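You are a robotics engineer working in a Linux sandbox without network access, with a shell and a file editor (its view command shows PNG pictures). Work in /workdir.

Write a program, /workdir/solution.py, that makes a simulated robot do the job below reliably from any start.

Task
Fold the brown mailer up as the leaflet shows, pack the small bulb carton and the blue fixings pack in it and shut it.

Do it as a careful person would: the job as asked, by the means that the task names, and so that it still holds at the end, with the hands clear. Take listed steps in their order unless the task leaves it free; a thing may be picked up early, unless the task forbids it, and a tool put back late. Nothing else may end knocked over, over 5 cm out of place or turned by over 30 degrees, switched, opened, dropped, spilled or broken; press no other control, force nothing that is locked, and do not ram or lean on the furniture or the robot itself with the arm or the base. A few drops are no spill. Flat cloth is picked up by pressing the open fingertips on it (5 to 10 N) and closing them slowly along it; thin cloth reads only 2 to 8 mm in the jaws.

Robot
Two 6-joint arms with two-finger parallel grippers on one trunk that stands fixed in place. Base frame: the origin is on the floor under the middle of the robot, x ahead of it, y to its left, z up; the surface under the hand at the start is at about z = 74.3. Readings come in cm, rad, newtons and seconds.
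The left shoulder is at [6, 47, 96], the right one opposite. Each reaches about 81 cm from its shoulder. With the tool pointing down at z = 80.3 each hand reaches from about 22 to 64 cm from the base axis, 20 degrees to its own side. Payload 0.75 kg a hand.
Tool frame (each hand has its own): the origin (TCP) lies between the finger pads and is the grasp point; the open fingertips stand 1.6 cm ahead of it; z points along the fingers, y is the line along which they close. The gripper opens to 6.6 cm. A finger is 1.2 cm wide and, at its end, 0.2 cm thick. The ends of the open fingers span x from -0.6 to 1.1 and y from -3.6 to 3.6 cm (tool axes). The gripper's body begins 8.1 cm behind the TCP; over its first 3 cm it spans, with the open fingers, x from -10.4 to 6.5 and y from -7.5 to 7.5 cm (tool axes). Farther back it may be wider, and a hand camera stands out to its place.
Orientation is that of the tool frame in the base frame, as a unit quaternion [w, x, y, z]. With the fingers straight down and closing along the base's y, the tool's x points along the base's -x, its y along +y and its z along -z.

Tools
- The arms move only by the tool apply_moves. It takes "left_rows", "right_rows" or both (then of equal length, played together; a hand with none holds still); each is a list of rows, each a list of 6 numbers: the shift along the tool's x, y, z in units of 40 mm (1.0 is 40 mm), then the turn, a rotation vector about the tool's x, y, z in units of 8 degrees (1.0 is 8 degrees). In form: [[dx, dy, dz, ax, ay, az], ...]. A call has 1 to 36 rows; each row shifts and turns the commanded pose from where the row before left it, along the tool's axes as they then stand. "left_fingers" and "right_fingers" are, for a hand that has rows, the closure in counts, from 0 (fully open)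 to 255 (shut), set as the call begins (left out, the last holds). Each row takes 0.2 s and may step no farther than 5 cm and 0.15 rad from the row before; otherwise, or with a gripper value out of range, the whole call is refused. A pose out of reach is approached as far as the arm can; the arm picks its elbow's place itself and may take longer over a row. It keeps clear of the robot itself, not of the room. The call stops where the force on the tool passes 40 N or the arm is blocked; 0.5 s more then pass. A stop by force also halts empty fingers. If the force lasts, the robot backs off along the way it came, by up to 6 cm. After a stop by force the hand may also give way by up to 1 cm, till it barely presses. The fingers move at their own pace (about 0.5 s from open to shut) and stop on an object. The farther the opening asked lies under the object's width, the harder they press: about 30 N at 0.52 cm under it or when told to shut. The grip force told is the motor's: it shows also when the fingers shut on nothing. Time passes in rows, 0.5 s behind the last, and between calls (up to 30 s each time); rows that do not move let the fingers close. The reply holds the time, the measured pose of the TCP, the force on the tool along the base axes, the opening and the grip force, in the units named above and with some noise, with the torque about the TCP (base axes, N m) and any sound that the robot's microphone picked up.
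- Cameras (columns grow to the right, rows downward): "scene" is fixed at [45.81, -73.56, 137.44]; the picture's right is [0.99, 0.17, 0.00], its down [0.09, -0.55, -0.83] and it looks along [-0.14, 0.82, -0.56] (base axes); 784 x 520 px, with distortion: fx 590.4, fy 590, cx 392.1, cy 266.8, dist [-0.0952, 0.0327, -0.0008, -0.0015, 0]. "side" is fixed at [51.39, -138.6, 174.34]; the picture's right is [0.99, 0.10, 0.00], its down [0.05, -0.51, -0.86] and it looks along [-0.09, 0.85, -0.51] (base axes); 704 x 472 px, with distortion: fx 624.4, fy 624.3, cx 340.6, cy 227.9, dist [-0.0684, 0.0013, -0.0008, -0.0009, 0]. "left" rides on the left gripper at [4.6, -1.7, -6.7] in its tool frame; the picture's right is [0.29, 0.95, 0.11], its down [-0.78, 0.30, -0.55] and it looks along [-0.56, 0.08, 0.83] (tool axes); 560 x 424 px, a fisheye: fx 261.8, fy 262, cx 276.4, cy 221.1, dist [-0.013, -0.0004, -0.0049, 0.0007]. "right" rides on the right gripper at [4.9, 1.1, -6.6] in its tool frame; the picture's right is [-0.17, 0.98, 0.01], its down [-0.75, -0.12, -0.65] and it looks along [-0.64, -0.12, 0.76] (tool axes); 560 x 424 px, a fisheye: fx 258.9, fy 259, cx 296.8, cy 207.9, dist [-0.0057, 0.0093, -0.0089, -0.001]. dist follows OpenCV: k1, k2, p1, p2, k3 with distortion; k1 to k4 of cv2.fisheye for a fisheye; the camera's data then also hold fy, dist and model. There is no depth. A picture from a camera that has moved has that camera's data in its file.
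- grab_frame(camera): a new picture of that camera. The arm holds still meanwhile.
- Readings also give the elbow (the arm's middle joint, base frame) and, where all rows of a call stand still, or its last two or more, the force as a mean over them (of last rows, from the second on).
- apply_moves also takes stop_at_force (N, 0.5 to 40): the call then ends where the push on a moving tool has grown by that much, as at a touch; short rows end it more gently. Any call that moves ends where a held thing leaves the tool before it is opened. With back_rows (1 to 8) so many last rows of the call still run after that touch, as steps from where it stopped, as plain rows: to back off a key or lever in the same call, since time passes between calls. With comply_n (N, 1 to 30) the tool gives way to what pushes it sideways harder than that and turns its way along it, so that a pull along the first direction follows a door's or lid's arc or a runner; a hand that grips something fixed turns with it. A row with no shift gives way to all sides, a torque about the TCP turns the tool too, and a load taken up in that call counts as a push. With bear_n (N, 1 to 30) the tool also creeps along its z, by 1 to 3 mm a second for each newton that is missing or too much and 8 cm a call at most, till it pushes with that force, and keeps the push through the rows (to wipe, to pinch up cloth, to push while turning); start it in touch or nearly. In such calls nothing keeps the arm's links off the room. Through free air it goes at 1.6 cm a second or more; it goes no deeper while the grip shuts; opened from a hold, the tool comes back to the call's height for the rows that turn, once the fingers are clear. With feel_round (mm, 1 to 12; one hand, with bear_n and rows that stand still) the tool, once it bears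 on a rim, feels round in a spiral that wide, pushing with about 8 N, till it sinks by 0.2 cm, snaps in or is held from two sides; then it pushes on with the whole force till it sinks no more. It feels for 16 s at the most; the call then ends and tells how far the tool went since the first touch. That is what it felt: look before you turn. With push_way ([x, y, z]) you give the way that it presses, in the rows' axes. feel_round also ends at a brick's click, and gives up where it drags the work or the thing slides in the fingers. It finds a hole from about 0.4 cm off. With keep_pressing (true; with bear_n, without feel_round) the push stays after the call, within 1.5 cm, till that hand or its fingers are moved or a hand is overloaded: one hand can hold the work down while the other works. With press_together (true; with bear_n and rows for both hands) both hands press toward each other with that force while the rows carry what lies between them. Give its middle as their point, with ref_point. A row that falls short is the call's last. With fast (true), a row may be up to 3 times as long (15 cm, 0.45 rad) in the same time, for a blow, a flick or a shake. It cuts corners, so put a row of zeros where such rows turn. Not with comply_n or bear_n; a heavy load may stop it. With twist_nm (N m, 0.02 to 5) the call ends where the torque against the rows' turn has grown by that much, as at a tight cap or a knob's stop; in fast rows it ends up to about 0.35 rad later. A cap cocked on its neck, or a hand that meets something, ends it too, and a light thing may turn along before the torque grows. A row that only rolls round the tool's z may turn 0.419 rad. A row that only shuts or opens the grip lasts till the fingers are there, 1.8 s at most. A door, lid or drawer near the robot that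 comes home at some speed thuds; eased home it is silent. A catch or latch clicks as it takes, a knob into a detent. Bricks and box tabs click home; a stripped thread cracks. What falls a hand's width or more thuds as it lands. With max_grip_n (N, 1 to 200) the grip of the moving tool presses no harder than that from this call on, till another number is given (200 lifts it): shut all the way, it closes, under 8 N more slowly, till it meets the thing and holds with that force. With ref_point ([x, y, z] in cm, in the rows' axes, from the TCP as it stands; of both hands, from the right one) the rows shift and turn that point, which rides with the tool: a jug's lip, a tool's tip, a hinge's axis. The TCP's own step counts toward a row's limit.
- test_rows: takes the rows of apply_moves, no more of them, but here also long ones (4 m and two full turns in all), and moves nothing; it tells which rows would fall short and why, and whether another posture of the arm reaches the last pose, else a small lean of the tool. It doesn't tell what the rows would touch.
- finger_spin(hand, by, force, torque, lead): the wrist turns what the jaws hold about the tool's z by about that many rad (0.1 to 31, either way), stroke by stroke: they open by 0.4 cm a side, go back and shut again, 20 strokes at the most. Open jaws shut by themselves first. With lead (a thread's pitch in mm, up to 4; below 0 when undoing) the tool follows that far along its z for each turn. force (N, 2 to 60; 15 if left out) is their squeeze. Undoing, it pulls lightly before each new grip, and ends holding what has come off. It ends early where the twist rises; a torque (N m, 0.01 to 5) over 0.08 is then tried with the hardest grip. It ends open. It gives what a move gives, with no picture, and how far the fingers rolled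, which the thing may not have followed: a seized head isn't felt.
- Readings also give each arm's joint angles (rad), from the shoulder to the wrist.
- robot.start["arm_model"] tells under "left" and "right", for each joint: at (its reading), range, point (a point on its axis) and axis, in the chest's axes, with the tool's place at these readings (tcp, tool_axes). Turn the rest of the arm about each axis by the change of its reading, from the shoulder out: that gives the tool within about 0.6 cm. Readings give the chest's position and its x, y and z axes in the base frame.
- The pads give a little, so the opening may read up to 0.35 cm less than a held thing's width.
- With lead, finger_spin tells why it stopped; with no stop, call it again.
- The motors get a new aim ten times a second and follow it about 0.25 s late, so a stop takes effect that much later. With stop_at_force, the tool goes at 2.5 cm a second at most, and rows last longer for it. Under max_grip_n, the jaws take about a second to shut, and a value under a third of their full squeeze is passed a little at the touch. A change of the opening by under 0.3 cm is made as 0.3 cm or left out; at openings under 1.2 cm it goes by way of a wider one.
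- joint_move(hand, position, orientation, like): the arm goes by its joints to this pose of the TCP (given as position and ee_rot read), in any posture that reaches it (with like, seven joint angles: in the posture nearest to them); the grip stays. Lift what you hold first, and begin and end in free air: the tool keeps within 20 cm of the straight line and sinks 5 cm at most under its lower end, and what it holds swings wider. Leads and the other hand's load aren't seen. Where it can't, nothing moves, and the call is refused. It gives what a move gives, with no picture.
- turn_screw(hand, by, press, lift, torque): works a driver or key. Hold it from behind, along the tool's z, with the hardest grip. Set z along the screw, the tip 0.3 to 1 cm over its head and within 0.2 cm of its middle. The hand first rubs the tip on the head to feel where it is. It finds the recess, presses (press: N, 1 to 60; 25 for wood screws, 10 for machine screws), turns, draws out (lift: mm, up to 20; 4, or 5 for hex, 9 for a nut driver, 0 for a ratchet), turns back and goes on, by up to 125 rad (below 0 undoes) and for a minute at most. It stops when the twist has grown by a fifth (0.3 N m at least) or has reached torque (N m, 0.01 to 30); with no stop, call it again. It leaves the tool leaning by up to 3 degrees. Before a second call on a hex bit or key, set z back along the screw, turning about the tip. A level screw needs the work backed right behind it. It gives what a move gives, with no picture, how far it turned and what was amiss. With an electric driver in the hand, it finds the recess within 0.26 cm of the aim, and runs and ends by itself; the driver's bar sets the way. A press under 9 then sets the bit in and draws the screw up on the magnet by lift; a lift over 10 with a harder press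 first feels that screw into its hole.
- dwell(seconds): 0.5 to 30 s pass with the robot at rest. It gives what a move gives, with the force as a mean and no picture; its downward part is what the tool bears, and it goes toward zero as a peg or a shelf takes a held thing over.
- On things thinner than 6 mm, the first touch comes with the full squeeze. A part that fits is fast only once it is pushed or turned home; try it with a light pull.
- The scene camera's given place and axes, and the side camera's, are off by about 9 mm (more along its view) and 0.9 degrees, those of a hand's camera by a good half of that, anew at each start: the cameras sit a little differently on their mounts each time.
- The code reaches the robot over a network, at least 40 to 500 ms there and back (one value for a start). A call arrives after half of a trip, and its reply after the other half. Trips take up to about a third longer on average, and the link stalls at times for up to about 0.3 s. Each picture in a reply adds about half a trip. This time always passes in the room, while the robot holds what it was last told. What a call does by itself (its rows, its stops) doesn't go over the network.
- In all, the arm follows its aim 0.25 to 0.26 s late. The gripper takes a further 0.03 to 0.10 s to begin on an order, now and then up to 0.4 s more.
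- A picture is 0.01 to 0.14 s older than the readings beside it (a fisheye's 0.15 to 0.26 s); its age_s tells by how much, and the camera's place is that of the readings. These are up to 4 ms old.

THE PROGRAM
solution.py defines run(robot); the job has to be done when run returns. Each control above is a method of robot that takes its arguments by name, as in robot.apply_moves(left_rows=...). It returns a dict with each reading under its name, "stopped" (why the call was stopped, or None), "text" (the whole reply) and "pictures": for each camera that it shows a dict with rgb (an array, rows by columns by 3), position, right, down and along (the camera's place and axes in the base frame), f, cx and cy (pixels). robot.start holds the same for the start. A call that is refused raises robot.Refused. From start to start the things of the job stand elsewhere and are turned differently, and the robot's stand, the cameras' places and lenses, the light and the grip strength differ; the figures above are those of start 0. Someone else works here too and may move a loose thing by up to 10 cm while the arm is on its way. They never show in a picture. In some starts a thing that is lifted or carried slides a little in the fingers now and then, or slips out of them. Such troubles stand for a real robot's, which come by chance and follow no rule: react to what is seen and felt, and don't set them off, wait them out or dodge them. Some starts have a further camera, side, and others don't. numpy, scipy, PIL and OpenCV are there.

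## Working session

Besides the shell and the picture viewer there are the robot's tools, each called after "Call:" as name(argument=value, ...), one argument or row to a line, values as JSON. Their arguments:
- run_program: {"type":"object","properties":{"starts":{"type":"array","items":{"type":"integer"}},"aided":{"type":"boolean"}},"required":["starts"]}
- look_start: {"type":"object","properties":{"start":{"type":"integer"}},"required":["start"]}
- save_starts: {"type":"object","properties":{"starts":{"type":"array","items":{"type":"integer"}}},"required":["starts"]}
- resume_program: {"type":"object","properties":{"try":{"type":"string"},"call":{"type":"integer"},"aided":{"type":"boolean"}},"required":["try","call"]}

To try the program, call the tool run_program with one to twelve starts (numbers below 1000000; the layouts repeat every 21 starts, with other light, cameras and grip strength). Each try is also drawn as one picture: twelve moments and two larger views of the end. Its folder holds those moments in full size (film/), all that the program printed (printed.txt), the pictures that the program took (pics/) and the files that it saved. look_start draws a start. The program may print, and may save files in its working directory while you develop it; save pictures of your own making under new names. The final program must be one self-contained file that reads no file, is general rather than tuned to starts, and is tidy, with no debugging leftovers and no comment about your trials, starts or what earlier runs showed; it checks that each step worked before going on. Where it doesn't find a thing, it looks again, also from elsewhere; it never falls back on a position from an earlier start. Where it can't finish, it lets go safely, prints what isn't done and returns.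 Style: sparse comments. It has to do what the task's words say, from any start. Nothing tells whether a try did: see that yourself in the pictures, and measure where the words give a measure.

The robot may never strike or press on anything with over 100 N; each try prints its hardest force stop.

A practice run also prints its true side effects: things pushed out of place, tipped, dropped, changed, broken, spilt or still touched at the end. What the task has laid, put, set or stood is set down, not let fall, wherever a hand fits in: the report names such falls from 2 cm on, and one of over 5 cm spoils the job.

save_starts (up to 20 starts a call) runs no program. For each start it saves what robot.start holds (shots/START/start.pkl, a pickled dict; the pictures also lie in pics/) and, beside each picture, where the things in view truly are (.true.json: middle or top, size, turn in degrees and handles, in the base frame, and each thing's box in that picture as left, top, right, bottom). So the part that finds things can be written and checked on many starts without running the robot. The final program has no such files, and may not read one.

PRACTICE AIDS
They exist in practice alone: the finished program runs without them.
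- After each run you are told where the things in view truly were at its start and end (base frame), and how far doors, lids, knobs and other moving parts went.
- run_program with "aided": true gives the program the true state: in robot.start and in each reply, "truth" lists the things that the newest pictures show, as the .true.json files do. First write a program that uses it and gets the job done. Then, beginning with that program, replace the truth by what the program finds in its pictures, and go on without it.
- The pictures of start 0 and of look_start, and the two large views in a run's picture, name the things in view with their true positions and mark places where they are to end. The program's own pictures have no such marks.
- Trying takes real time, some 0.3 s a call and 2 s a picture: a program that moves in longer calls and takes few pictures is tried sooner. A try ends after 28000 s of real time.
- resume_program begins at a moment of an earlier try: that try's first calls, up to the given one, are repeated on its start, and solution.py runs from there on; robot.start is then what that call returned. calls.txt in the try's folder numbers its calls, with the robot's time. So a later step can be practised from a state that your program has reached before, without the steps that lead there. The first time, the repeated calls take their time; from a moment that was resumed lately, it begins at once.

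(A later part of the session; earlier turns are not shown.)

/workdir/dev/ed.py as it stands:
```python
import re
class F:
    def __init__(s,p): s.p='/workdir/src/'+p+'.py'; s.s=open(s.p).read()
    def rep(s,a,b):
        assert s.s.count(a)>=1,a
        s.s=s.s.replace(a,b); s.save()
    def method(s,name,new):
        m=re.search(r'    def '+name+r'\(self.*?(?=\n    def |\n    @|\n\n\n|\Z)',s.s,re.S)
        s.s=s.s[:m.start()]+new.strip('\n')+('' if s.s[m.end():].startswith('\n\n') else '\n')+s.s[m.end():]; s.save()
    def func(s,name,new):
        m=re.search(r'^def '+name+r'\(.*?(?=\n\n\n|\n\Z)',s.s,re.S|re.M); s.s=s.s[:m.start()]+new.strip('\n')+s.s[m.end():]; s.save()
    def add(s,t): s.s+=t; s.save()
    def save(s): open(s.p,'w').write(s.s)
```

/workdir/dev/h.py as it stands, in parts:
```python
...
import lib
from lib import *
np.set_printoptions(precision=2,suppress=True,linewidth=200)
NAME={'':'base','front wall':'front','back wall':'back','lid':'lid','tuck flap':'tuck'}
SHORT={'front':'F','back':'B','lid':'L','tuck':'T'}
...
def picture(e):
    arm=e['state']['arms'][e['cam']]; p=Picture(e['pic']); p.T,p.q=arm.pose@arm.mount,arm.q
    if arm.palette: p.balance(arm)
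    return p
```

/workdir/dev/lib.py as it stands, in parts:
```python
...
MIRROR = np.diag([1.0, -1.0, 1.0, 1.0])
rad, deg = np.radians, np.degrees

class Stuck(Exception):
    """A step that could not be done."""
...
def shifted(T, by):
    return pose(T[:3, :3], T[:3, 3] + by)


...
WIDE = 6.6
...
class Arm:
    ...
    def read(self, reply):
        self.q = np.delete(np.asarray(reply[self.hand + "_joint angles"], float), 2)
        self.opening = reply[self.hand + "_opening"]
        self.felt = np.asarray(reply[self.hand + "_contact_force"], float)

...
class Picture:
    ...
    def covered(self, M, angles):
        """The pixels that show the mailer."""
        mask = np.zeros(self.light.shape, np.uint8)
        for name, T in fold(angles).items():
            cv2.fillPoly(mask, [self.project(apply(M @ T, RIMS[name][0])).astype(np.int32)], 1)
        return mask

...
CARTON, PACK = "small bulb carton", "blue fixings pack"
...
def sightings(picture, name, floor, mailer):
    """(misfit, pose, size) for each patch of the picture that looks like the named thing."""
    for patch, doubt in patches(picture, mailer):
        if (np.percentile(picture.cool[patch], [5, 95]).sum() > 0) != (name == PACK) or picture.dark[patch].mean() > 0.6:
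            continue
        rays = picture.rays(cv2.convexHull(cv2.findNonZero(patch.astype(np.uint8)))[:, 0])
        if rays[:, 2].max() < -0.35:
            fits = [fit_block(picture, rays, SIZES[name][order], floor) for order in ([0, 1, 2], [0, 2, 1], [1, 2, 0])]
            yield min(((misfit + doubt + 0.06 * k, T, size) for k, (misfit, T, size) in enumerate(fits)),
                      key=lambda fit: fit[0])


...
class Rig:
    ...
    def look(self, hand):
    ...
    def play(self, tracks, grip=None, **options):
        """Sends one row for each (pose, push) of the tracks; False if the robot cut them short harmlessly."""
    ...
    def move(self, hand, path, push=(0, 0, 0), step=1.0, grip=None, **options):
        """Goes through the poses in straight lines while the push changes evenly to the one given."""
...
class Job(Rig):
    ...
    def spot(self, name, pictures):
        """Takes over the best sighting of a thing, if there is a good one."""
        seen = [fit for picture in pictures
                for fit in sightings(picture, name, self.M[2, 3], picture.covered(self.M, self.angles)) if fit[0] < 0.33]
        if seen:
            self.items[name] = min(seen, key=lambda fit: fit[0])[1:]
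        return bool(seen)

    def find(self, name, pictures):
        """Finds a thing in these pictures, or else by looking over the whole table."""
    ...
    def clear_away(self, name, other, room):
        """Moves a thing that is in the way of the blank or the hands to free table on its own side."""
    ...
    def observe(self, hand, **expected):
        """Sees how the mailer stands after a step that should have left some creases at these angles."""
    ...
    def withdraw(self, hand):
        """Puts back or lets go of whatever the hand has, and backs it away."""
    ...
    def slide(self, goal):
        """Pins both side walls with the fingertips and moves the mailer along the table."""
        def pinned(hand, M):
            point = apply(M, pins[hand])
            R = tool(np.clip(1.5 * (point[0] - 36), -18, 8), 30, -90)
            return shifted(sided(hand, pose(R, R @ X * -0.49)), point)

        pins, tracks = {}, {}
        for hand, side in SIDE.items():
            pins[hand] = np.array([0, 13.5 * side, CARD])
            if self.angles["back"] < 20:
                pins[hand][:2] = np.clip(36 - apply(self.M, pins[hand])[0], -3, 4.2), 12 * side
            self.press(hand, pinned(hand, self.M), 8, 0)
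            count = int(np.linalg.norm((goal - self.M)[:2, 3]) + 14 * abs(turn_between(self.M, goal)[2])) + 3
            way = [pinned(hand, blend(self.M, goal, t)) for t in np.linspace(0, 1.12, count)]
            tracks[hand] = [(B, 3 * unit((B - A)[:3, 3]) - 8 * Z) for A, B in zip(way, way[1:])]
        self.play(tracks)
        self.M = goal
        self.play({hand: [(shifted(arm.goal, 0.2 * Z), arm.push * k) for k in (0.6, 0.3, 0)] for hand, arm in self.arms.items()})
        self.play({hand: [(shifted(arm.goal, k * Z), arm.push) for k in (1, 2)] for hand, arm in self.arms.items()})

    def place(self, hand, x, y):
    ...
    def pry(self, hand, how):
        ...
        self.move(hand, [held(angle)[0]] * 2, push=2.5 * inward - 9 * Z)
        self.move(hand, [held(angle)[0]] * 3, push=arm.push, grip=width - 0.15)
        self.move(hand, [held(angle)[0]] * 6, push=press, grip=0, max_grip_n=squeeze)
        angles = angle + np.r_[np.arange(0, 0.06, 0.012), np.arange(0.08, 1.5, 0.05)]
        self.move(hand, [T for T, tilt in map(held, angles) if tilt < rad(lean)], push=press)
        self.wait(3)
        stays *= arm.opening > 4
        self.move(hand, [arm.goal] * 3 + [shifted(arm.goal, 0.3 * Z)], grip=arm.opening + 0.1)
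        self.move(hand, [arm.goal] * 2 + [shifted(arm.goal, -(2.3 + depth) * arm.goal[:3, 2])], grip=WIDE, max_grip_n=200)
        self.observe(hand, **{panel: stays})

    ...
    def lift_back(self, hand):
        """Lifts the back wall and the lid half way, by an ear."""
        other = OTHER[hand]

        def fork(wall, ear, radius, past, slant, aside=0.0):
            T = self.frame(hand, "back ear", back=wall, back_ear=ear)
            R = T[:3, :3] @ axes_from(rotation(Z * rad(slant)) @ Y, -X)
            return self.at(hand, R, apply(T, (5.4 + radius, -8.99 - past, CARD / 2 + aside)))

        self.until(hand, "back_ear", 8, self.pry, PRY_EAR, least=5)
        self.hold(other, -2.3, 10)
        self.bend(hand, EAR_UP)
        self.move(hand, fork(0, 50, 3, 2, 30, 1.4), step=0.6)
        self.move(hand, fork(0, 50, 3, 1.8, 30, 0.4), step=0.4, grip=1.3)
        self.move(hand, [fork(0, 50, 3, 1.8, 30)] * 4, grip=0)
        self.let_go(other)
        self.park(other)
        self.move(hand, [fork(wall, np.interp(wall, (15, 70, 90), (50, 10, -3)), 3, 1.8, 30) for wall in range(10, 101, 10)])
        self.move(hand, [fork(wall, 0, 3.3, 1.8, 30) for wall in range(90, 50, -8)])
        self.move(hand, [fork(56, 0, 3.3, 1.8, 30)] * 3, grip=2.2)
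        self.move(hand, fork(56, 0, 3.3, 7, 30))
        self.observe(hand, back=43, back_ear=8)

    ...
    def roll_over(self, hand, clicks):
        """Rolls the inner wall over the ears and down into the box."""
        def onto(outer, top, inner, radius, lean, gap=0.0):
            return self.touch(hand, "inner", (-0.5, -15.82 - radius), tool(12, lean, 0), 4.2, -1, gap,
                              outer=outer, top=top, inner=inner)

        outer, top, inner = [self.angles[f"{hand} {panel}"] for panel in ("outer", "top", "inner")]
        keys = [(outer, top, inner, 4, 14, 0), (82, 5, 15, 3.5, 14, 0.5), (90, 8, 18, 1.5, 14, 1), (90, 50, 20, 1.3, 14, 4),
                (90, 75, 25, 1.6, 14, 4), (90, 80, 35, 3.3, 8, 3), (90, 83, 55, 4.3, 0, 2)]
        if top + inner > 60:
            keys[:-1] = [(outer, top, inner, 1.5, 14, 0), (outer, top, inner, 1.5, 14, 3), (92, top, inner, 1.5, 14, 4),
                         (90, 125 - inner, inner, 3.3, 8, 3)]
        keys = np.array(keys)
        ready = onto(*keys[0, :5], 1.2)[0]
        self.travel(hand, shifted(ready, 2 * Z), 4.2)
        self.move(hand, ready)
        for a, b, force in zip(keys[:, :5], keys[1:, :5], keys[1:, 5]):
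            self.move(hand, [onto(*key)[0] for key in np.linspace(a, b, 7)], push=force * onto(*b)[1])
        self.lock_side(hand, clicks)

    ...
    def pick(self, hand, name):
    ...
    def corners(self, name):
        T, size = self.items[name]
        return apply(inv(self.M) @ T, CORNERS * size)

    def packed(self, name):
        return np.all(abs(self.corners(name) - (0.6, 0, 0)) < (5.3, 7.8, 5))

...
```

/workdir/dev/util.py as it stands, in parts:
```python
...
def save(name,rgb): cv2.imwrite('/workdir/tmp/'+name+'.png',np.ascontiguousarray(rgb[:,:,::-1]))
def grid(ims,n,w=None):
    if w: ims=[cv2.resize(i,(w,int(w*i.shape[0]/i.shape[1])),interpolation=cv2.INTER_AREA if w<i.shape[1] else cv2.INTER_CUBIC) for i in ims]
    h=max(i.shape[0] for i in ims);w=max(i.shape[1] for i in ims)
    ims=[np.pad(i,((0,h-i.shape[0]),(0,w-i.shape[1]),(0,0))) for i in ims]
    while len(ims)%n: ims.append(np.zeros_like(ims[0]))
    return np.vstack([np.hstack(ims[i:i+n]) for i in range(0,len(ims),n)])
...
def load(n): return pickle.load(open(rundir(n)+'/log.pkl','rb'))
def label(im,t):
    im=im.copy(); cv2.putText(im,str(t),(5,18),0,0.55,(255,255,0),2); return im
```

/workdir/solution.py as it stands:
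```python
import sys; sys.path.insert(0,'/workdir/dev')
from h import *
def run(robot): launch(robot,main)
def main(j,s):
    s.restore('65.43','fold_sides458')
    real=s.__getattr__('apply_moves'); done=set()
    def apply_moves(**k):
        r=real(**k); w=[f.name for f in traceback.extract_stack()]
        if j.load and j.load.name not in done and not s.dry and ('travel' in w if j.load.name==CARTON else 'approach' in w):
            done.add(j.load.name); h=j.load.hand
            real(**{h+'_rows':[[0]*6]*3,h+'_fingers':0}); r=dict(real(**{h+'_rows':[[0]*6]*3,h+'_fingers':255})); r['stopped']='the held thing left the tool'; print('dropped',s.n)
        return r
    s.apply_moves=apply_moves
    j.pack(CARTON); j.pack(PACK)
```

Call:
resume_program(
  try="065_start43",
  call=458,
  aided=true,
)

```text
start 43: the program ran to its end; ended at 1056 s after 72 calls; force stops 0; side effects: spare fixings was dropped, not set down; blue fixings pack was let fall 6 cm into its place; picture: runs/066_start43/film.png
truly, at the start (base frame, cm): brown mailer middle [33.2, -7.7, 74.0], turned -118.0 degrees; small bulb carton middle [37.5, 26.9, 75.4], turned -104.0 degrees; brown mailer inside top [33.6, -7.9, 74.2], turned -118.0 degrees; blue fixings pack middle [33.0, -37.2, 74.8], turned -67.0 degrees; brown mailer left front ear middle [31.3, 6.2, 74.0], turned to -0.0 degrees (shut 90.0, open 0.0); brown mailer left wall top middle [40.4, 6.0, 74.0], turned to 0.0 degrees (shut 90.0, open 0.0); brown mailer left outer wall middle [38.9, 3.1, 74.0], turned to -0.0 degrees (shut 90.0, open 0.0); brown mailer left inner wall middle [41.9, 8.8, 74.0], turned to 0.0 degrees (shut 90.0, open 0.0); brown mailer right lid wing middle [43.0, -24.5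, 74.0], turned to 0.0 degrees (shut 90.0, open 0.0); brown mailer front wall middle [25.9, -3.8, 74.0], turned to 0.0 degrees (shut 90.0, open 0.0); brown mailer right back ear middle [35.1, -21.5, 74.0], turned to 0.0 degrees (shut 90.0, open 0.0); brown mailer left back ear middle [45.7, -1.4, 74.0], turned to 0.0 degrees (shut 90.0, open 0.0); brown mailer lid middle [47.8, -15.4, 74.0], turned to -0.0 degrees (shut 90.0, open 0.0); brown mailer tuck flap middle [54.6, -19.0, 74.0], turned to -0.0 degrees (shut 90.0, open 0.0); brown mailer right wall top middle [26.0, -21.4, 74.0], turned to 0.0 degrees (shut 90.0, open 0.0); brown mailer right inner wall middle [24.5, -24.2, 74.0], turned to 0.0 degrees (shut 90.0, open 0.0)
truly, at the end (base frame, cm): brown mailer middle [36.4, -0.1, 74.0], turned -89.0 degrees; small bulb carton middle [36.9, 3.6, 75.7], turned -179.0 degrees; brown mailer inside top [36.8, -0.1, 74.2], turned -89.0 degrees; blue fixings pack middle [36.7, -3.6, 75.1], turned -179.0 degrees; brown mailer right lid wing middle [42.0, -10.4, 85.1], turned to 1.2 degrees (shut 90.0, open 0.0); brown mailer left lid wing middle [41.8, 10.3, 85.1], turned to 1.4 degrees (shut 90.0, open 0.0); brown mailer right wall top middle [36.5, -9.1, 79.9], turned to 80.4 degrees (shut 90.0, open 0.0); brown mailer left wall top middle [36.3, 8.9, 79.9], turned to 85.2 degrees (shut 90.0, open 0.0); brown mailer right outer wall middle [36.5, -9.5, 76.9], turned to 89.6 degrees (shut 90.0, open 0.0); brown mailer right back ear middle [39.6, -9.1, 76.8], turned to 89.5 degrees (shut 90.0, open 0.0); brown mailer right inner wall middle [36.5, -8.8, 77.1], turned to 98.8 degrees (shut 90.0, open 0.0); brown mailer left outer wall middle [36.3, 9.2, 76.9],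 turned to 89.5 degrees (shut 90.0, open 0.0); brown mailer left back ear middle [39.4, 8.9, 76.8], turned to 89.5 degrees (shut 90.0, open 0.0); brown mailer right front ear middle [33.4, -9.2, 76.8], turned to 89.5 degrees (shut 90.0, open 0.0); brown mailer left inner wall middle [36.3, 8.5, 77.0], turned to 94.1 degrees (shut 90.0, open 0.0); brown mailer left front ear middle [33.2, 8.9, 76.8], turned to 89.5 degrees (shut 90.0, open 0.0)
truly, parts that move: brown mailer left front ear turns from 90 (shut) to 0 (open) degrees: -0 at the start, -18.6 to 155.6 on the way, 89.5 at the end; brown mailer left wall top turns from 90 (shut) to 0 (open) degrees: 0 at the start, -0.4 to 99.1 on the way, 85.2 at the end; brown mailer left outer wall turns from 90 (shut) to 0 (open) degrees: -0 at the start, -0.1 to 90.5 on the way, 89.5 at the end; brown mailer left inner wall turns from 90 (shut) to 0 (open) degrees: 0 at the start, 0 to 108.9 on the way, 94.1 at the end; brown mailer right lid wing turns from 90 (shut) to 0 (open) degrees: 0 at the start, 0 to 1.4 on the way, 1.2 at the end; brown mailer front wall turns from 90 (shut) to 0 (open) degrees: 0 at the start, 0 to 144.7 on the way, 89.1 at the end; brown mailer right back ear turns from 90 (shut) to 0 (open) degrees: 0 at the start, -27.8 to 154 on the way, 89.5 at the end; brown mailer left back ear turns from 90 (shut) to 0 (open) degrees: 0 at the start, -28.4 to 154.4 on the way, 89.5 at the end
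```

```bash
cd /workdir && dev/o
```

```text
== runs/066_start43
460 rton29,33|dropped 469|473 rton36,17|480 pack lt78/85 li100/94|482 rton36,17|498 rton37,3|505 pack|508 pack33,-37|dropped 519|523 pack37,-4|530 pack
```

```bash
cd /workdir/dev && python3 - <<'E'
from ed import F
f=F('50_job')
f.method('handle','''
    def hand_for(self, name):
        return "left" if self.items[name][0][1, 3] > self.M[1, 3] else "right"

    def handle(self, name, carry, *arguments):
        """Picks a thing up, carries it somewhere, and sees where it lies afterwards. False if it was lost."""
        hand, laid = self.hand_for(name), True
        try:
            self.pick(hand, name)
            carry(hand, *arguments)
        except Stuck:
            self.withdraw(hand)
            laid = False
        self.find(name, [self.look(hand)])
        return laid
''')
f.rep('''        if any(self.packed(name) and SIDE[hand] * self.corners(name)[:, 1].mean() > 0 for name in SIZES):
''','''        other = PARTNER[self.load.name]
        if self.packed(other) and SIDE[hand] * self.corners(other)[:, 1].mean() > 0:
''')
f.method('pack','''
    def pack(self, name):
        for attempt in range(5):
            hand = self.hand_for(name)
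            laid = self.handle(name, self.put_in)
            self.observe(hand)
            if self.packed(name) and (laid or attempt > 1):
                return
        raise Stuck(f"the {name} does not lie in the box")
''')
f.rep('''        self.clear_away(CARTON, PACK, room)
        self.clear_away(PACK, CARTON, room)
''','''        for name in SIZES:
            self.clear_away(name, room)
''')
f.rep('def clear_away(self, name, other, room):','def clear_away(self, name, room):')
f.rep('self.items[other][0][:2, 3]','self.items[PARTNER[name]][0][:2, 3]')
F('33_items').rep('SIZES = {','PARTNER = {CARTON: PACK, PACK: CARTON}\nSIZES = {')
E
./build; ./dry 1 | tail -2
```

```text
calls 504 time 89
```

Call:
resume_program(
  try="065_start43",
  call=458,
  aided=true,
)

```text
start 43: the program ran to its end; ended at 1107 s after 98 calls; force stops 0; side effects: spare fixings was dropped, not set down; blue fixings pack was let fall 5 cm into its place; picture: runs/067_start43/film.png
truly, at the start (base frame, cm): brown mailer middle [33.2, -7.7, 74.0], turned -118.0 degrees; small bulb carton middle [37.5, 26.9, 75.4], turned -104.0 degrees; brown mailer inside top [33.6, -7.9, 74.2], turned -118.0 degrees; blue fixings pack middle [33.0, -37.2, 74.8], turned -67.0 degrees; brown mailer left front ear middle [31.3, 6.2, 74.0], turned to -0.0 degrees (shut 90.0, open 0.0); brown mailer left wall top middle [40.4, 6.0, 74.0], turned to 0.0 degrees (shut 90.0, open 0.0); brown mailer left outer wall middle [38.9, 3.1, 74.0], turned to -0.0 degrees (shut 90.0, open 0.0); brown mailer left inner wall middle [41.9, 8.8, 74.0], turned to 0.0 degrees (shut 90.0, open 0.0); brown mailer right lid wing middle [43.0, -24.5, 74.0], turned to 0.0 degrees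 (shut 90.0, open 0.0); brown mailer front wall middle [25.9, -3.8, 74.0], turned to 0.0 degrees (shut 90.0, open 0.0); brown mailer right back ear middle [35.1, -21.5, 74.0], turned to 0.0 degrees (shut 90.0, open 0.0); brown mailer left back ear middle [45.7, -1.4, 74.0], turned to 0.0 degrees (shut 90.0, open 0.0); brown mailer lid middle [47.8, -15.4, 74.0], turned to -0.0 degrees (shut 90.0, open 0.0); brown mailer tuck flap middle [54.6, -19.0, 74.0], turned to -0.0 degrees (shut 90.0, open 0.0); brown mailer right wall top middle [26.0, -21.4, 74.0], turned to 0.0 degrees (shut 90.0, open 0.0); brown mailer right inner wall middle [24.5, -24.2, 74.0], turned to 0.0 degrees (shut 90.0, open 0.0)
truly, at the end (base frame, cm): brown mailer middle [36.3, -0.3, 74.0], turned -89.0 degrees; small bulb carton middle [36.5, 3.4, 75.7], turned -179.0 degrees; brown mailer inside top [36.7, -0.3, 74.2], turned -89.0 degrees; blue fixings pack middle [36.9, -3.3, 75.1], turned -180.0 degrees; brown mailer right lid wing middle [42.0, -10.5, 85.1], turned to 1.2 degrees (shut 90.0, open 0.0); brown mailer left lid wing middle [41.6, 10.2, 85.1], turned to 1.4 degrees (shut 90.0, open 0.0); brown mailer right wall top middle [36.5, -9.3, 79.9], turned to 80.4 degrees (shut 90.0, open 0.0); brown mailer left wall top middle [36.1, 8.7, 79.9], turned to 85.2 degrees (shut 90.0, open 0.0); brown mailer right outer wall middle [36.5, -9.6, 76.9], turned to 89.6 degrees (shut 90.0, open 0.0); brown mailer right back ear middle [39.6, -9.2, 76.8], turned to 89.5 degrees (shut 90.0, open 0.0); brown mailer right inner wall middle [36.5, -8.9, 77.1], turned to 98.8 degrees (shut 90.0, open 0.0); brown mailer right front ear middle [33.4, -9.3, 76.8], turned to 89.5 degrees (shut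 90.0, open 0.0); brown mailer left outer wall middle [36.1, 9.1, 76.9], turned to 89.5 degrees (shut 90.0, open 0.0); brown mailer left back ear middle [39.2, 8.8, 76.8], turned to 89.5 degrees (shut 90.0, open 0.0); brown mailer left inner wall middle [36.1, 8.4, 77.0], turned to 94.1 degrees (shut 90.0, open 0.0); brown mailer tuck flap middle [41.9, -0.2, 92.8], turned to -0.0 degrees (shut 90.0, open 0.0)
truly, parts that move: brown mailer left front ear turns from 90 (shut) to 0 (open) degrees: -0 at the start, -0 to 89.5 on the way, 89.5 at the end; brown mailer left wall top turns from 90 (shut) to 0 (open) degrees: 0 at the start, 0 to 85.2 on the way, 85.2 at the end; brown mailer left outer wall turns from 90 (shut) to 0 (open) degrees: -0 at the start, -0 to 89.5 on the way, 89.5 at the end; brown mailer left inner wall turns from 90 (shut) to 0 (open) degrees: 0 at the start, 0 to 94.1 on the way, 94.1 at the end; brown mailer right lid wing turns from 90 (shut) to 0 (open) degrees: 0 at the start, 0 to 1.2 on the way, 1.2 at the end; brown mailer front wall turns from 90 (shut) to 0 (open) degrees: 0 at the start, 0 to 89.3 on the way, 89.3 at the end; brown mailer right back ear turns from 90 (shut) to 0 (open) degrees: 0 at the start, 0 to 89.5 on the way, 89.5 at the end; brown mailer left back ear turns from 90 (shut) to 0 (open) degrees: 0 at the start, 0 to 89.5 on the way, 89.5 at the end
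```

```bash
cd /workdir && dev/o; python3 -m pyflakes dev/lib.py 2>&1 | head; awk 'length>120{print FILENAME": "FNR": "length}' src/*.py; python3 - <<'E'
import re,ast
s=open('/workdir/dev/lib.py').read(); t=ast.parse(s)
names=[n.name for n in ast.walk(t) if isinstance(n,ast.FunctionDef)]+[x.id for n in t.body if isinstance(n,ast.Assign) for x in ast.walk(n.targets[0]) if isinstance(x,ast.Name)]
print([n for n in set(names) if len(re.findall(r'\b'+n+r'\b',s))<2])
E
```

```text
== runs/067_start43
460 rton29,33|dropped 469|473 rton35,17 err [ 0. -0.5 -0.1]|480 pack lt78/85 li100/94|482 rton35,17|498 rton37,3|505 pack|507 pack33,-37 err [ 0.5 0. -0. ]|dropped 521|525 pack37,-4|532 pack|534 pack37,-4|549 pack37,-3|556 pack
python3.13: No module named pyflakes
src/33_items.py: 52: 121
src/50_job.py: 76: 121
src/50_job.py: 227: 129
src/50_job.py: 273: 122
src/50_job.py: 347: 125
src/50_job.py: 373: 124
src/50_job.py: 415: 124
['deg', 'run']
```

```bash
cd /workdir/dev && python3 - <<'E'
from ed import F
F('00_base').rep('rad, deg = np.radians, np.degrees','rad = np.radians')
s=open('h.py').read().replace('from lib import *\n','from lib import *\ndeg=np.degrees\n'); open('h.py','w').write(s)
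F('33_items').rep('''        if (np.percentile(picture.cool[patch], [5, 95]).sum() > 0) != (name == PACK) or picture.dark[patch].mean() > 0.6:
''','''        blue = np.percentile(picture.cool[patch], [5, 95]).sum() > 0
        if blue != (name == PACK) or picture.dark[patch].mean() > 0.6:
''')
f=F('50_job')
f.rep('''        seen = [fit for picture in pictures
                for fit in sightings(picture, name, self.M[2, 3], picture.covered(self.M, self.angles)) if fit[0] < 0.33]
''','''        seen = [fit for picture in pictures
                for fit in sightings(picture, name, self.M[2, 3], picture.covered(self.M, self.angles))
                if fit[0] < 0.33]
''')
f.rep('''        self.play({hand: [(shifted(arm.goal, 0.2 * Z), arm.push * k) for k in (0.6, 0.3, 0)] for hand, arm in self.arms.items()})
''','''        self.play({hand: [(shifted(arm.goal, 0.2 * Z), arm.push * k) for k in (0.6, 0.3, 0)]
                   for hand, arm in self.arms.items()})
''')
f.rep('''        self.move(hand, [arm.goal] * 2 + [shifted(arm.goal, -(2.3 + depth) * arm.goal[:3, 2])], grip=WIDE, max_grip_n=200)
''','''        clear = shifted(arm.goal, -(2.3 + depth) * arm.goal[:3, 2])
        self.move(hand, [arm.goal, arm.goal, clear], grip=WIDE, max_grip_n=200)
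''')
f.rep('''(50, 10, -3)), 3, 1.8, 30) for wall in range(10, 101, 10)])''','''(50, 10, -3)), 3, 1.8, 30)
                         for wall in range(10, 101, 10)])''')
f.rep('''(90, 8, 18, 1.5, 14, 1), (90, 50, 20, 1.3, 14, 4),
                (90, 75, 25, 1.6, 14, 4),''','''(90, 8, 18, 1.5, 14, 1),
                (90, 50, 20, 1.3, 14, 4), (90, 75, 25, 1.6, 14, 4),''')
E
./build; awk 'length>120{print FILENAME": "FNR": "length}' ../src/*.py; ./full 3 | tail -2; cp lib.py ../solution.py; cp lib.py ../tmp/solution_068.py; cd ..; grep -n 'open(\|pickle\|/workdir\|truth\|print(' solution.py; grep -n '#' solution.py; wc -l solution.py
```

```text
../src/50_job.py: 377: 124
The mailer is folded, packed and shut. Not all four tabs were heard to click.
calls 708 time 1279
1749:        print(f"Stopped: {trouble}. Not done: {', '.join(name for name, _ in steps)}.")
1754:    print("The mailer is folded, packed and shut." + " Not all four tabs were heard to click." * (job.clicks < 4))
100:# Arms
258:# The mailer
342:# Seeing
590:# The things to pack
669:# Following the mailer as it is folded
817:# Moving
990:# The job
1004:# Pries: panel, its width, pin inside and along the crease, heading, lean, squeeze, the angle that stays.
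1009:# Strokes: panel, opening, finger, last force, seconds held, and rows of angle, point on the blank, attitude.
1754 solution.py
```

Call:
run_program(
  starts=[20,1011,2104,3157,4210],
)

```text
start 20: the program ran to its end; ended at 1336 s after 701 calls; force stops 0; side effects: none; picture: runs/068_start20/film.png
truly, at the start (base frame, cm): brown mailer middle [30.0, -2.9, 74.2], turned -127.0 degrees; small bulb carton middle [30.2, -25.8, 75.5], turned -87.0 degrees; brown mailer inside top [30.4, -3.2, 74.3], turned -127.0 degrees; blue fixings pack middle [32.9, 25.1, 74.9], turned -67.0 degrees; brown mailer right lid wing middle [37.2, -21.1, 74.2], turned to 0.0 degrees (shut 90.0, open 0.0); brown mailer right back ear middle [29.8, -16.9, 74.2], turned to 0.0 degrees (shut 90.0, open 0.0); brown mailer lid middle [43.3, -12.7, 74.2], turned to -0.0 degrees (shut 90.0, open 0.0); brown mailer back wall middle [36.7, -7.9, 74.2], turned to -0.0 degrees (shut 90.0, open 0.0); brown mailer tuck flap middle [49.5, -17.4, 74.2], turned to -0.0 degrees (shut 90.0, open 0.0); brown mailer right outer wall middle [22.7, -12.8, 74.2], turned to -0.0 degrees (shut 90.0, open 0.0); brown mailer right wall top middle [20.8, -15.4, 74.2], turned to 0.0 degrees (shut 90.0, open 0.0); brown mailer right inner wall middle [18.9, -17.9, 74.2], turned to 0.0 degrees (shut 90.0, open 0.0); brown mailer left lid wing middle [49.4, -4.5, 74.2], turned to 0.0 degrees (shut 90.0, open 0.0); brown mailer left front ear middle [30.2, 11.0, 74.2], turned to -0.0 degrees (shut 90.0, open 0.0); brown mailer left back ear middle [43.4, 1.3, 74.2], turned to 0.0 degrees (shut 90.0, open 0.0); brown mailer front wall middle [23.4, 2.0, 74.2], turned to 0.0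 degrees (shut 90.0, open 0.0)
truly, at the end (base frame, cm): brown mailer middle [37.1, 0.5, 74.2], turned -82.0 degrees; small bulb carton middle [38.3, -3.6, 75.8], turned 7.0 degrees; brown mailer inside top [37.5, 0.6, 74.3], turned -82.0 degrees; blue fixings pack middle [37.0, 4.3, 75.2], turned -173.0 degrees; brown mailer right wall top middle [38.3, -8.4, 80.0], turned to 79.9 degrees (shut 90.0, open 0.0); brown mailer left wall top middle [35.9, 9.5, 80.0], turned to 83.8 degrees (shut 90.0, open 0.0); brown mailer left back ear middle [38.9, 9.9, 76.9], turned to 89.5 degrees (shut 90.0, open 0.0); brown mailer right outer wall middle [38.4, -8.7, 77.1], turned to 89.6 degrees (shut 90.0, open 0.0); brown mailer left outer wall middle [35.9, 9.8, 77.1], turned to 89.5 degrees (shut 90.0, open 0.0); brown mailer right inner wall middle [38.3, -8.0, 77.2], turned to 99.3 degrees (shut 90.0, open 0.0); brown mailer right lid wing middle [38.3, -7.5, 77.6], turned to 91.6 degrees (shut 90.0, open 0.0); brown mailer right front ear middle [35.3, -8.8, 77.0], turned to 89.5 degrees (shut 90.0, open 0.0); brown mailer left inner wall middle [36.0, 9.1, 77.2], turned to 95.4 degrees (shut 90.0, open 0.0); brown mailer left lid wing middle [36.2, 8.5, 77.6], turned to 94.4 degrees (shut 90.0, open 0.0); brown mailer right back ear middle [41.3, -8.0, 76.9], turned to 89.5 degrees (shut 90.0, open 0.0); brown mailer left front ear middle [32.9, 9.1, 77.0], turned to 89.5 degrees (shut 90.0, open 0.0)
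truly, parts that move: brown mailer right lid wing turns from 90 (shut) to 0 (open) degrees: 0 at the start, 0 to 161.7 on the way, 91.6 at the end; brown mailer right back ear turns from 90 (shut) to 0 (open) degrees: 0 at the start, -30.2 to 154.6 on the way, 89.5 at the end; brown mailer lid turns from 90 (shut) to 0 (open) degrees: -0 at the start, -2 to 91.5 on the way, 91.5 at the end; brown mailer back wall turns from 90 (shut) to 0 (open) degrees: -0 at the start, -0.1 to 144.6 on the way, 91.1 at the end; brown mailer tuck flap turns from 90 (shut) to 0 (open) degrees: -0 at the start, -0 to 126.1 on the way, 88.1 at the end; brown mailer right outer wall turns from 90 (shut) to 0 (open) degrees: -0 at the start, -0.1 to 90.5 on the way, 89.6 at the end; brown mailer right wall top turns from 90 (shut) to 0 (open) degrees: 0 at the start, 0 to 99.2 on the way, 79.9 at the end; brown mailer right inner wall turns from 90 (shut) to 0 (open) degrees: 0 at the start, 0 to 103.3 on the way, 99.3 at the end
The mailer is folded, packed and shut.

start 1011: the program ran to its end; ended at 1260 s after 635 calls; force stops 0; side effects: none; picture: runs/068_start1011/film.png
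truly, at the start (base frame, cm): brown mailer middle [31.9, -2.1, 75.1], turned -72.0 degrees; small bulb carton middle [31.9, -45.7, 76.6], turned -97.0 degrees; brown mailer inside top [32.3, -2.0, 75.3], turned -72.0 degrees; blue fixings pack middle [35.9, 19.9, 76.0], turned -127.0 degrees; brown mailer left back ear middle [36.1, 11.2, 75.1], turned to 0.0 degrees (shut 90.0, open 0.0); brown mailer back wall middle [39.8, 0.5, 75.1], turned to -0.0 degrees (shut 90.0, open 0.0); brown mailer left outer wall middle [28.1, 9.5, 75.1], turned to -0.0 degrees (shut 90.0, open 0.0); brown mailer left wall top middle [27.1, 12.6, 75.1], turned to 0.0 degrees (shut 90.0, open 0.0); brown mailer right inner wall middle [37.7, -19.9, 75.1], turned to 0.0 degrees (shut 90.0, open 0.0); brown mailer left lid wing middle [44.4, 12.8, 75.1], turned to 0.0 degrees (shut 90.0, open 0.0); brown mailer lid middle [47.5, 3.0, 75.1], turned to -0.0 degrees (shut 90.0, open 0.0); brown mailer left inner wall middle [26.1, 15.6, 75.1], turned to 0.0 degrees (shut 90.0, open 0.0); brown mailer left front ear middle [20.6, 6.1, 75.1], turned to -0.0 degrees (shut 90.0, open 0.0); brown mailer front wall middle [24.1, -4.7, 75.1], turned to 0.0 degrees (shut 90.0, open 0.0); brown mailer right wall top middle [36.7, -16.8, 75.1], turned to 0.0 degrees (shut 90.0, open 0.0); brown mailer right back ear middle [43.2, -10.4, 75.1], turned to 0.0 degrees (shut 90.0, open 0.0)
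truly, at the end (base frame, cm): brown mailer middle [35.0, 0.6, 75.1], turned -83.0 degrees; brown mailer inside top [35.4, 0.6, 75.3], turned -83.0 degrees; blue fixings pack middle [35.2, 4.2, 76.3], turned 5.0 degrees; brown mailer right wall top middle [36.1, -8.4, 81.0], turned to 81.1 degrees (shut 90.0, open 0.0); brown mailer left wall top middle [33.9, 9.5, 81.0], turned to 87.1 degrees (shut 90.0, open 0.0); brown mailer right outer wall middle [36.2, -8.7, 78.1], turned to 89.6 degrees (shut 90.0, open 0.0); brown mailer right inner wall middle [36.1, -8.0, 78.2], turned to 98.1 degrees (shut 90.0, open 0.0); brown mailer left back ear middle [36.9, 9.9, 77.9], turned to 89.5 degrees (shut 90.0, open 0.0); brown mailer right lid wing middle [36.1, -7.4, 78.6], turned to 94.8 degrees (shut 90.0, open 0.0); brown mailer right front ear middle [33.1, -8.8, 77.9], turned to 89.5 degrees (shut 90.0, open 0.0); brown mailer left outer wall middle [33.9, 9.8, 78.1], turned to 89.5 degrees (shut 90.0, open 0.0); brown mailer right back ear middle [39.1, -8.0, 77.9], turned to 89.5 degrees (shut 90.0, open 0.0); brown mailer left lid wing middle [34.1, 8.6, 78.6], turned to 92.3 degrees (shut 90.0, open 0.0); brown mailer left inner wall middle [34.0, 9.1, 78.1], turned to 92.2 degrees (shut 90.0, open 0.0); brown mailer left front ear middle [30.9, 9.1, 77.9], turned to 89.5 degrees (shut 90.0, open 0.0); brown mailer lid middle [35.1, 0.6, 80.7], turned to 91.5 degrees (shut 90.0, open 0.0)
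truly, parts that move: brown mailer left back ear turns from 90 (shut) to 0 (open) degrees: 0 at the start, -27.1 to 151.6 on the way, 89.5 at the end; brown mailer back wall turns from 90 (shut) to 0 (open) degrees: -0 at the start, -0 to 144.3 on the way, 91.1 at the end; brown mailer left outer wall turns from 90 (shut) to 0 (open) degrees: -0 at the start, -0.1 to 90.4 on the way, 89.5 at the end; brown mailer left wall top turns from 90 (shut) to 0 (open) degrees: 0 at the start, -0.1 to 98.9 on the way, 87.1 at the end; brown mailer right inner wall turns from 90 (shut) to 0 (open) degrees: 0 at the start, 0 to 107 on the way, 98.1 at the end; brown mailer left lid wing turns from 90 (shut) to 0 (open) degrees: 0 at the start, 0 to 162.1 on the way, 92.3 at the end; brown mailer lid turns from 90 (shut) to 0 (open) degrees: -0 at the start, -1.5 to 91.5 on the way, 91.5 at the end; brown mailer left inner wall turns from 90 (shut) to 0 (open) degrees: 0 at the start, 0 to 109 on the way, 92.2 at the end
The mailer is folded, packed and shut.

start 2104: the program ran to its end; ended at 1220 s after 642 calls; force stops 0; side effects: none; picture: runs/068_start2104/film.png
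truly, at the start (base frame, cm): brown mailer middle [33.4, 5.5, 73.5], turned -104.0 degrees; small bulb carton middle [32.8, -30.3, 75.0], turned -64.0 degrees; brown mailer inside top [33.8, 5.4, 73.7], turned -104.0 degrees; blue fixings pack middle [26.9, 36.2, 74.3], turned -59.0 degrees; brown mailer left inner wall middle [38.0, 23.6, 73.5], turned to 0.0 degrees (shut 90.0, open 0.0); brown mailer right wall top middle [29.6, -9.5, 73.5], turned to 0.0 degrees (shut 90.0, open 0.0); brown mailer right inner wall middle [28.8, -12.6, 73.5], turned to 0.0 degrees (shut 90.0, open 0.0); brown mailer right back ear middle [38.5, -7.5, 73.5], turned to 0.0 degrees (shut 90.0, open 0.0); brown mailer right outer wall middle [30.4, -6.3, 73.5], turned to -0.0 degrees (shut 90.0, open 0.0); brown mailer left wall top middle [37.2, 20.5, 73.5], turned to 0.0 degrees (shut 90.0, open 0.0); brown mailer left outer wall middle [36.4, 17.4, 73.5], turned to -0.0 degrees (shut 90.0, open 0.0); brown mailer left back ear middle [44.1, 14.5, 73.5], turned to 0.0 degrees (shut 90.0, open 0.0); brown mailer right lid wing middle [46.8, -8.5, 73.5], turned to 0.0 degrees (shut 90.0, open 0.0); brown mailer right front ear middle [22.7, -3.5, 73.5], turned to -0.0 degrees (shut 90.0, open 0.0); brown mailer left lid wing middle [51.9, 11.5, 73.5], turned to 0.0 degrees (shut 90.0, open 0.0); brown mailer back wall middle [41.4, 3.5, 73.5], turned to -0.0 degrees (shut 90.0, open 0.0)
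truly, at the end (base frame, cm): brown mailer middle [37.2, 0.5, 73.5], turned -84.0 degrees; small bulb carton middle [38.1, -3.6, 75.3], turned 4.0 degrees; brown mailer inside top [37.5, 0.5, 73.7], turned -84.0 degrees; blue fixings pack middle [37.4, 4.7, 74.6], turned -176.0 degrees; brown mailer right wall top middle [38.1, -8.5, 79.4], turned to 80.0 degrees (shut 90.0, open 0.0); brown mailer left wall top middle [36.2, 9.5, 79.4], turned to 85.8 degrees (shut 90.0, open 0.0); brown mailer right outer wall middle [38.1, -8.8, 76.5], turned to 89.6 degrees (shut 90.0, open 0.0); brown mailer left back ear middle [39.2, 9.8, 76.2], turned to 89.5 degrees (shut 90.0, open 0.0); brown mailer left outer wall middle [36.2, 9.8, 76.5], turned to 89.5 degrees (shut 90.0, open 0.0); brown mailer right inner wall middle [38.1, -8.1, 76.6], turned to 99.2 degrees (shut 90.0, open 0.0); brown mailer left lid wing middle [36.4, 8.5, 77.0], turned to 93.2 degrees (shut 90.0, open 0.0); brown mailer right lid wing middle [38.1, -7.4, 77.0], turned to 95.6 degrees (shut 90.0, open 0.0); brown mailer left inner wall middle [36.2, 9.1, 76.5], turned to 93.5 degrees (shut 90.0, open 0.0); brown mailer right front ear middle [35.1, -8.8, 76.3], turned to 89.5 degrees (shut 90.0, open 0.0); brown mailer right back ear middle [41.1, -8.1, 76.2], turned to 89.5 degrees (shut 90.0, open 0.0); brown mailer left front ear middle [33.2, 9.1, 76.3], turned to 89.5 degrees (shut 90.0, open 0.0)
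truly, parts that move: brown mailer left inner wall turns from 90 (shut) to 0 (open) degrees: 0 at the start, 0 to 109.8 on the way, 93.5 at the end; brown mailer right wall top turns from 90 (shut) to 0 (open) degrees: 0 at the start, -0.1 to 99 on the way, 80 at the end; brown mailer right inner wall turns from 90 (shut) to 0 (open) degrees: 0 at the start, 0 to 106.2 on the way, 99.2 at the end; brown mailer right back ear turns from 90 (shut) to 0 (open) degrees: 0 at the start, -27.8 to 153.5 on the way, 89.5 at the end; brown mailer right outer wall turns from 90 (shut) to 0 (open) degrees: -0 at the start, -0.1 to 90.5 on the way, 89.6 at the end; brown mailer left wall top turns from 90 (shut) to 0 (open) degrees: 0 at the start, -0.2 to 98.9 on the way, 85.8 at the end; brown mailer left outer wall turns from 90 (shut) to 0 (open) degrees: -0 at the start, -0 to 90.5 on the way, 89.5 at the end; brown mailer left back ear turns from 90 (shut) to 0 (open) degrees: 0 at the start, -27.8 to 156.5 on the way, 89.5 at the end
The mailer is folded, packed and shut.

start 3157: the program ran to its end; ended at 1214 s after 632 calls; force stops 0; side effects: none; picture: runs/068_start3157/film.png
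truly, at the start (base frame, cm): brown mailer middle [37.5, 1.9, 74.7], turned -97.0 degrees; small bulb carton middle [43.1, -37.7, 76.2], turned -83.0 degrees; brown mailer inside top [37.9, 1.8, 74.9], turned -97.0 degrees; blue fixings pack middle [31.7, 23.7, 75.5], turned -77.0 degrees; brown mailer left front ear middle [30.7, 14.1, 74.7], turned to -0.0 degrees (shut 90.0, open 0.0); brown mailer left outer wall middle [38.9, 14.0, 74.7], turned to -0.0 degrees (shut 90.0, open 0.0); brown mailer front wall middle [29.3, 2.8, 74.7], turned to 0.0 degrees (shut 90.0, open 0.0); brown mailer left wall top middle [39.3, 17.3, 74.7], turned to 0.0 degrees (shut 90.0, open 0.0); brown mailer right inner wall middle [35.4, -16.7, 74.7], turned to 0.0 degrees (shut 90.0, open 0.0); brown mailer right wall top middle [35.8, -13.5, 74.7], turned to 0.0 degrees (shut 90.0, open 0.0); brown mailer left inner wall middle [39.7, 20.4, 74.7], turned to 0.0 degrees (shut 90.0, open 0.0); brown mailer left back ear middle [46.9, 12.2, 74.7], turned to 0.0 degrees (shut 90.0, open 0.0); brown mailer right back ear middle [44.4, -10.3, 74.7], turned to 0.0 degrees (shut 90.0, open 0.0); brown mailer right outer wall middle [36.2, -10.3, 74.7], turned to -0.0 degrees (shut 90.0, open 0.0); brown mailer back wall middle [45.8, 0.9, 74.7], turned to -0.0 degrees (shut 90.0, open 0.0); brown mailer right lid wing middle [52.8, -10.3, 74.7], turned to 0.0 degrees (shut 90.0, open 0.0)
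truly, at the end (base frame, cm): brown mailer middle [36.1, 0.2, 74.7], turned -82.0 degrees; small bulb carton middle [37.3, -3.9, 76.5], turned 7.0 degrees; brown mailer inside top [36.5, 0.3, 74.9], turned -82.0 degrees; blue fixings pack middle [36.1, 3.9, 75.8], turned -174.0 degrees; brown mailer right wall top middle [37.3, -8.7, 80.6], turned to 80.8 degrees (shut 90.0, open 0.0); brown mailer left wall top middle [34.9, 9.2, 80.6], turned to 85.2 degrees (shut 90.0, open 0.0); brown mailer right outer wall middle [37.3, -9.1, 77.7], turned to 89.6 degrees (shut 90.0, open 0.0); brown mailer left back ear middle [37.9, 9.5, 77.5], turned to 89.5 degrees (shut 90.0, open 0.0); brown mailer left outer wall middle [34.9, 9.5, 77.7], turned to 89.5 degrees (shut 90.0, open 0.0); brown mailer right inner wall middle [37.2, -8.4, 77.8], turned to 98.4 degrees (shut 90.0, open 0.0); brown mailer right front ear middle [34.2, -9.1, 77.5], turned to 89.5 degrees (shut 90.0, open 0.0); brown mailer right lid wing middle [37.2, -7.7, 78.2], turned to 94.7 degrees (shut 90.0, open 0.0); brown mailer left lid wing middle [35.1, 8.2, 78.2], turned to 93.7 degrees (shut 90.0, open 0.0); brown mailer left inner wall middle [34.9, 8.8, 77.8], turned to 94.0 degrees (shut 90.0, open 0.0); brown mailer right back ear middle [40.2, -8.3, 77.5], turned to 89.5 degrees (shut 90.0, open 0.0); brown mailer left front ear middle [31.9, 8.8, 77.5], turned to 89.5 degrees (shut 90.0, open 0.0)
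truly, parts that move: brown mailer left front ear turns from 90 (shut) to 0 (open) degrees: -0 at the start, -17.9 to 155.1 on the way, 89.5 at the end; brown mailer left outer wall turns from 90 (shut) to 0 (open) degrees: -0 at the start, -0 to 90.5 on the way, 89.5 at the end; brown mailer front wall turns from 90 (shut) to 0 (open) degrees: 0 at the start, 0 to 144.4 on the way, 89.4 at the end; brown mailer left wall top turns from 90 (shut) to 0 (open) degrees: 0 at the start, -0.1 to 99 on the way, 85.2 at the end; brown mailer right inner wall turns from 90 (shut) to 0 (open) degrees: 0 at the start, 0 to 107 on the way, 98.4 at the end; brown mailer right wall top turns from 90 (shut) to 0 (open) degrees: 0 at the start, -0.1 to 99 on the way, 80.8 at the end; brown mailer left inner wall turns from 90 (shut) to 0 (open) degrees: 0 at the start, 0 to 108 on the way, 94 at the end; brown mailer left back ear turns from 90 (shut) to 0 (open) degrees: 0 at the start, -27.8 to 156.9 on the way, 89.5 at the end
The mailer is folded, packed and shut.

start 4210: the program ran to its end; ended at 1346 s after 637 calls; force stops 0; side effects: none; picture: runs/068_start4210/film.png
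truly, at the start (base frame, cm): brown mailer middle [39.5, -8.8, 74.0], turned -125.0 degrees; small bulb carton middle [41.4, -37.2, 75.5], turned -92.0 degrees; brown mailer inside top [39.9, -9.0, 74.2], turned -125.0 degrees; blue fixings pack middle [42.4, 22.3, 74.8], turned -110.0 degrees; brown mailer left front ear middle [39.4, 5.2, 74.0], turned to -0.0 degrees (shut 90.0, open 0.0); brown mailer front wall middle [32.8, -4.0, 74.0], turned to 0.0 degrees (shut 90.0, open 0.0); brown mailer left outer wall middle [46.6, 1.2, 74.0], turned to -0.0 degrees (shut 90.0, open 0.0); brown mailer left wall top middle [48.5, 3.8, 74.0], turned to 0.0 degrees (shut 90.0, open 0.0); brown mailer left inner wall middle [50.3, 6.4, 74.0], turned to 0.0 degrees (shut 90.0, open 0.0); brown mailer left back ear middle [52.8, -4.3, 74.0], turned to 0.0 degrees (shut 90.0, open 0.0); brown mailer right back ear middle [39.6, -22.8, 74.0], turned to 0.0 degrees (shut 90.0, open 0.0); brown mailer right front ear middle [26.3, -13.4, 74.0], turned to -0.0 degrees (shut 90.0, open 0.0); brown mailer right lid wing middle [47.0, -26.8, 74.0], turned to 0.0 degrees (shut 90.0, open 0.0); brown mailer right inner wall middle [28.7, -24.0, 74.0], turned to 0.0 degrees (shut 90.0, open 0.0); brown mailer back wall middle [46.3, -13.6, 74.0], turned to -0.0 degrees (shut 90.0, open 0.0); brown mailer right wall top middle [30.6, -21.4, 74.0], turned to 0.0 degrees (shut 90.0, open 0.0)
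truly, at the end (base frame, cm): brown mailer middle [36.2, -0.2, 74.0], turned -85.0 degrees; small bulb carton middle [37.1, -4.2, 75.8], turned 4.0 degrees; brown mailer inside top [36.6, -0.1, 74.2], turned -85.0 degrees; blue fixings pack middle [37.1, 3.3, 75.1], turned 3.0 degrees; brown mailer right wall top middle [37.0, -9.2, 79.9], turned to 80.2 degrees (shut 90.0, open 0.0); brown mailer left wall top middle [35.4, 8.8, 79.9], turned to 84.2 degrees (shut 90.0, open 0.0); brown mailer right outer wall middle [37.0, -9.5, 77.0], turned to 89.6 degrees (shut 90.0, open 0.0); brown mailer left back ear middle [38.4, 9.1, 76.7], turned to 89.5 degrees (shut 90.0, open 0.0); brown mailer left outer wall middle [35.4, 9.1, 77.0], turned to 89.5 degrees (shut 90.0, open 0.0); brown mailer right inner wall middle [37.0, -8.8, 77.1], turned to 99.0 degrees (shut 90.0, open 0.0); brown mailer right lid wing middle [37.0, -8.2, 77.5], turned to 93.8 degrees (shut 90.0, open 0.0); brown mailer right front ear middle [34.0, -9.4, 76.8], turned to 89.5 degrees (shut 90.0, open 0.0); brown mailer right back ear middle [40.0, -8.9, 76.7], turned to 89.5 degrees (shut 90.0, open 0.0); brown mailer left inner wall middle [35.5, 8.4, 77.1], turned to 95.0 degrees (shut 90.0, open 0.0); brown mailer left lid wing middle [35.6, 7.8, 77.5], turned to 95.5 degrees (shut 90.0, open 0.0); brown mailer left front ear middle [32.4, 8.5, 76.8], turned to 89.5 degrees (shut 90.0, open 0.0)
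truly, parts that move: brown mailer left front ear turns from 90 (shut) to 0 (open) degrees: -0 at the start, -19.7 to 161.7 on the way, 89.5 at the end; brown mailer front wall turns from 90 (shut) to 0 (open) degrees: 0 at the start, 0 to 145.1 on the way, 89.3 at the end; brown mailer left outer wall turns from 90 (shut) to 0 (open) degrees: -0 at the start, -0 to 90.4 on the way, 89.5 at the end; brown mailer left wall top turns from 90 (shut) to 0 (open) degrees: 0 at the start, 0 to 98.9 on the way, 84.2 at the end; brown mailer left inner wall turns from 90 (shut) to 0 (open) degrees: 0 at the start, 0 to 108.4 on the way, 95 at the end; brown mailer left back ear turns from 90 (shut) to 0 (open) degrees: 0 at the start, -27 to 156.9 on the way, 89.5 at the end; brown mailer right back ear turns from 90 (shut) to 0 (open) degrees: 0 at the start, -26.5 to 152 on the way, 89.5 at the end; brown mailer right front ear turns from 90 (shut) to 0 (open) degrees: -0 at the start, -19.7 to 155.9 on the way, 89.5 at the end
The mailer is folded, packed and shut.
```

```bash
cd /workdir && tail -n3 runs/068_*/printed.txt; ls runs/068_start20 runs/068_start20/film; ls runs/068_start20/pics | tail -4
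```

```text
==> runs/068_start1011/printed.txt <==
The mailer is folded, packed and shut.

==> runs/068_start20/printed.txt <==
The mailer is folded, packed and shut.

==> runs/068_start2104/printed.txt <==
The mailer is folded, packed and shut.

==> runs/068_start3157/printed.txt <==
The mailer is folded, packed and shut.

==> runs/068_start4210/printed.txt <==
The mailer is folded, packed and shut.
runs/068_start20:
calls.txt
film
film.png
pics
printed.txt
solution.py

runs/068_start20/film:
00_0s.png
01_47s.png
02_98s.png
03_142s.png
04_199s.png
05_310s.png
06_438s.png
07_672s.png
08_797s.png
09_937s.png
10_1158s.png
11_1336s.png
759_right.json
759_right.png
761_right.json
761_right.png
```

```bash
cd /workdir/dev && cmp ../solution.py ../tmp/solution_068.py && cat > v_end.py <<'E'
from util import *
rows=[]
for d in sorted(glob.glob(f'/workdir/runs/{sys.argv[1]}_*')):
    P=sorted(glob.glob(d+'/pics/*.png'),key=lambda f:int(f.split('/')[-1].split('_')[0]))
    rd=lambda f:cv2.resize(cv2.imread(f)[:,:,::-1],(360,270),interpolation=cv2.INTER_AREA)
    rows.append([label(rd(f),d.split('_')[-1]+' '+f.split('/')[-1][:-4]) for f in (P[-11],P[-2],sorted(glob.glob(d+'/film/*'))[-1])])
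save('a',grid([r[k] for k in range(3) for r in rows],len(rows)))
E
python3 v_end.py 068
```

```text
(no output)
```

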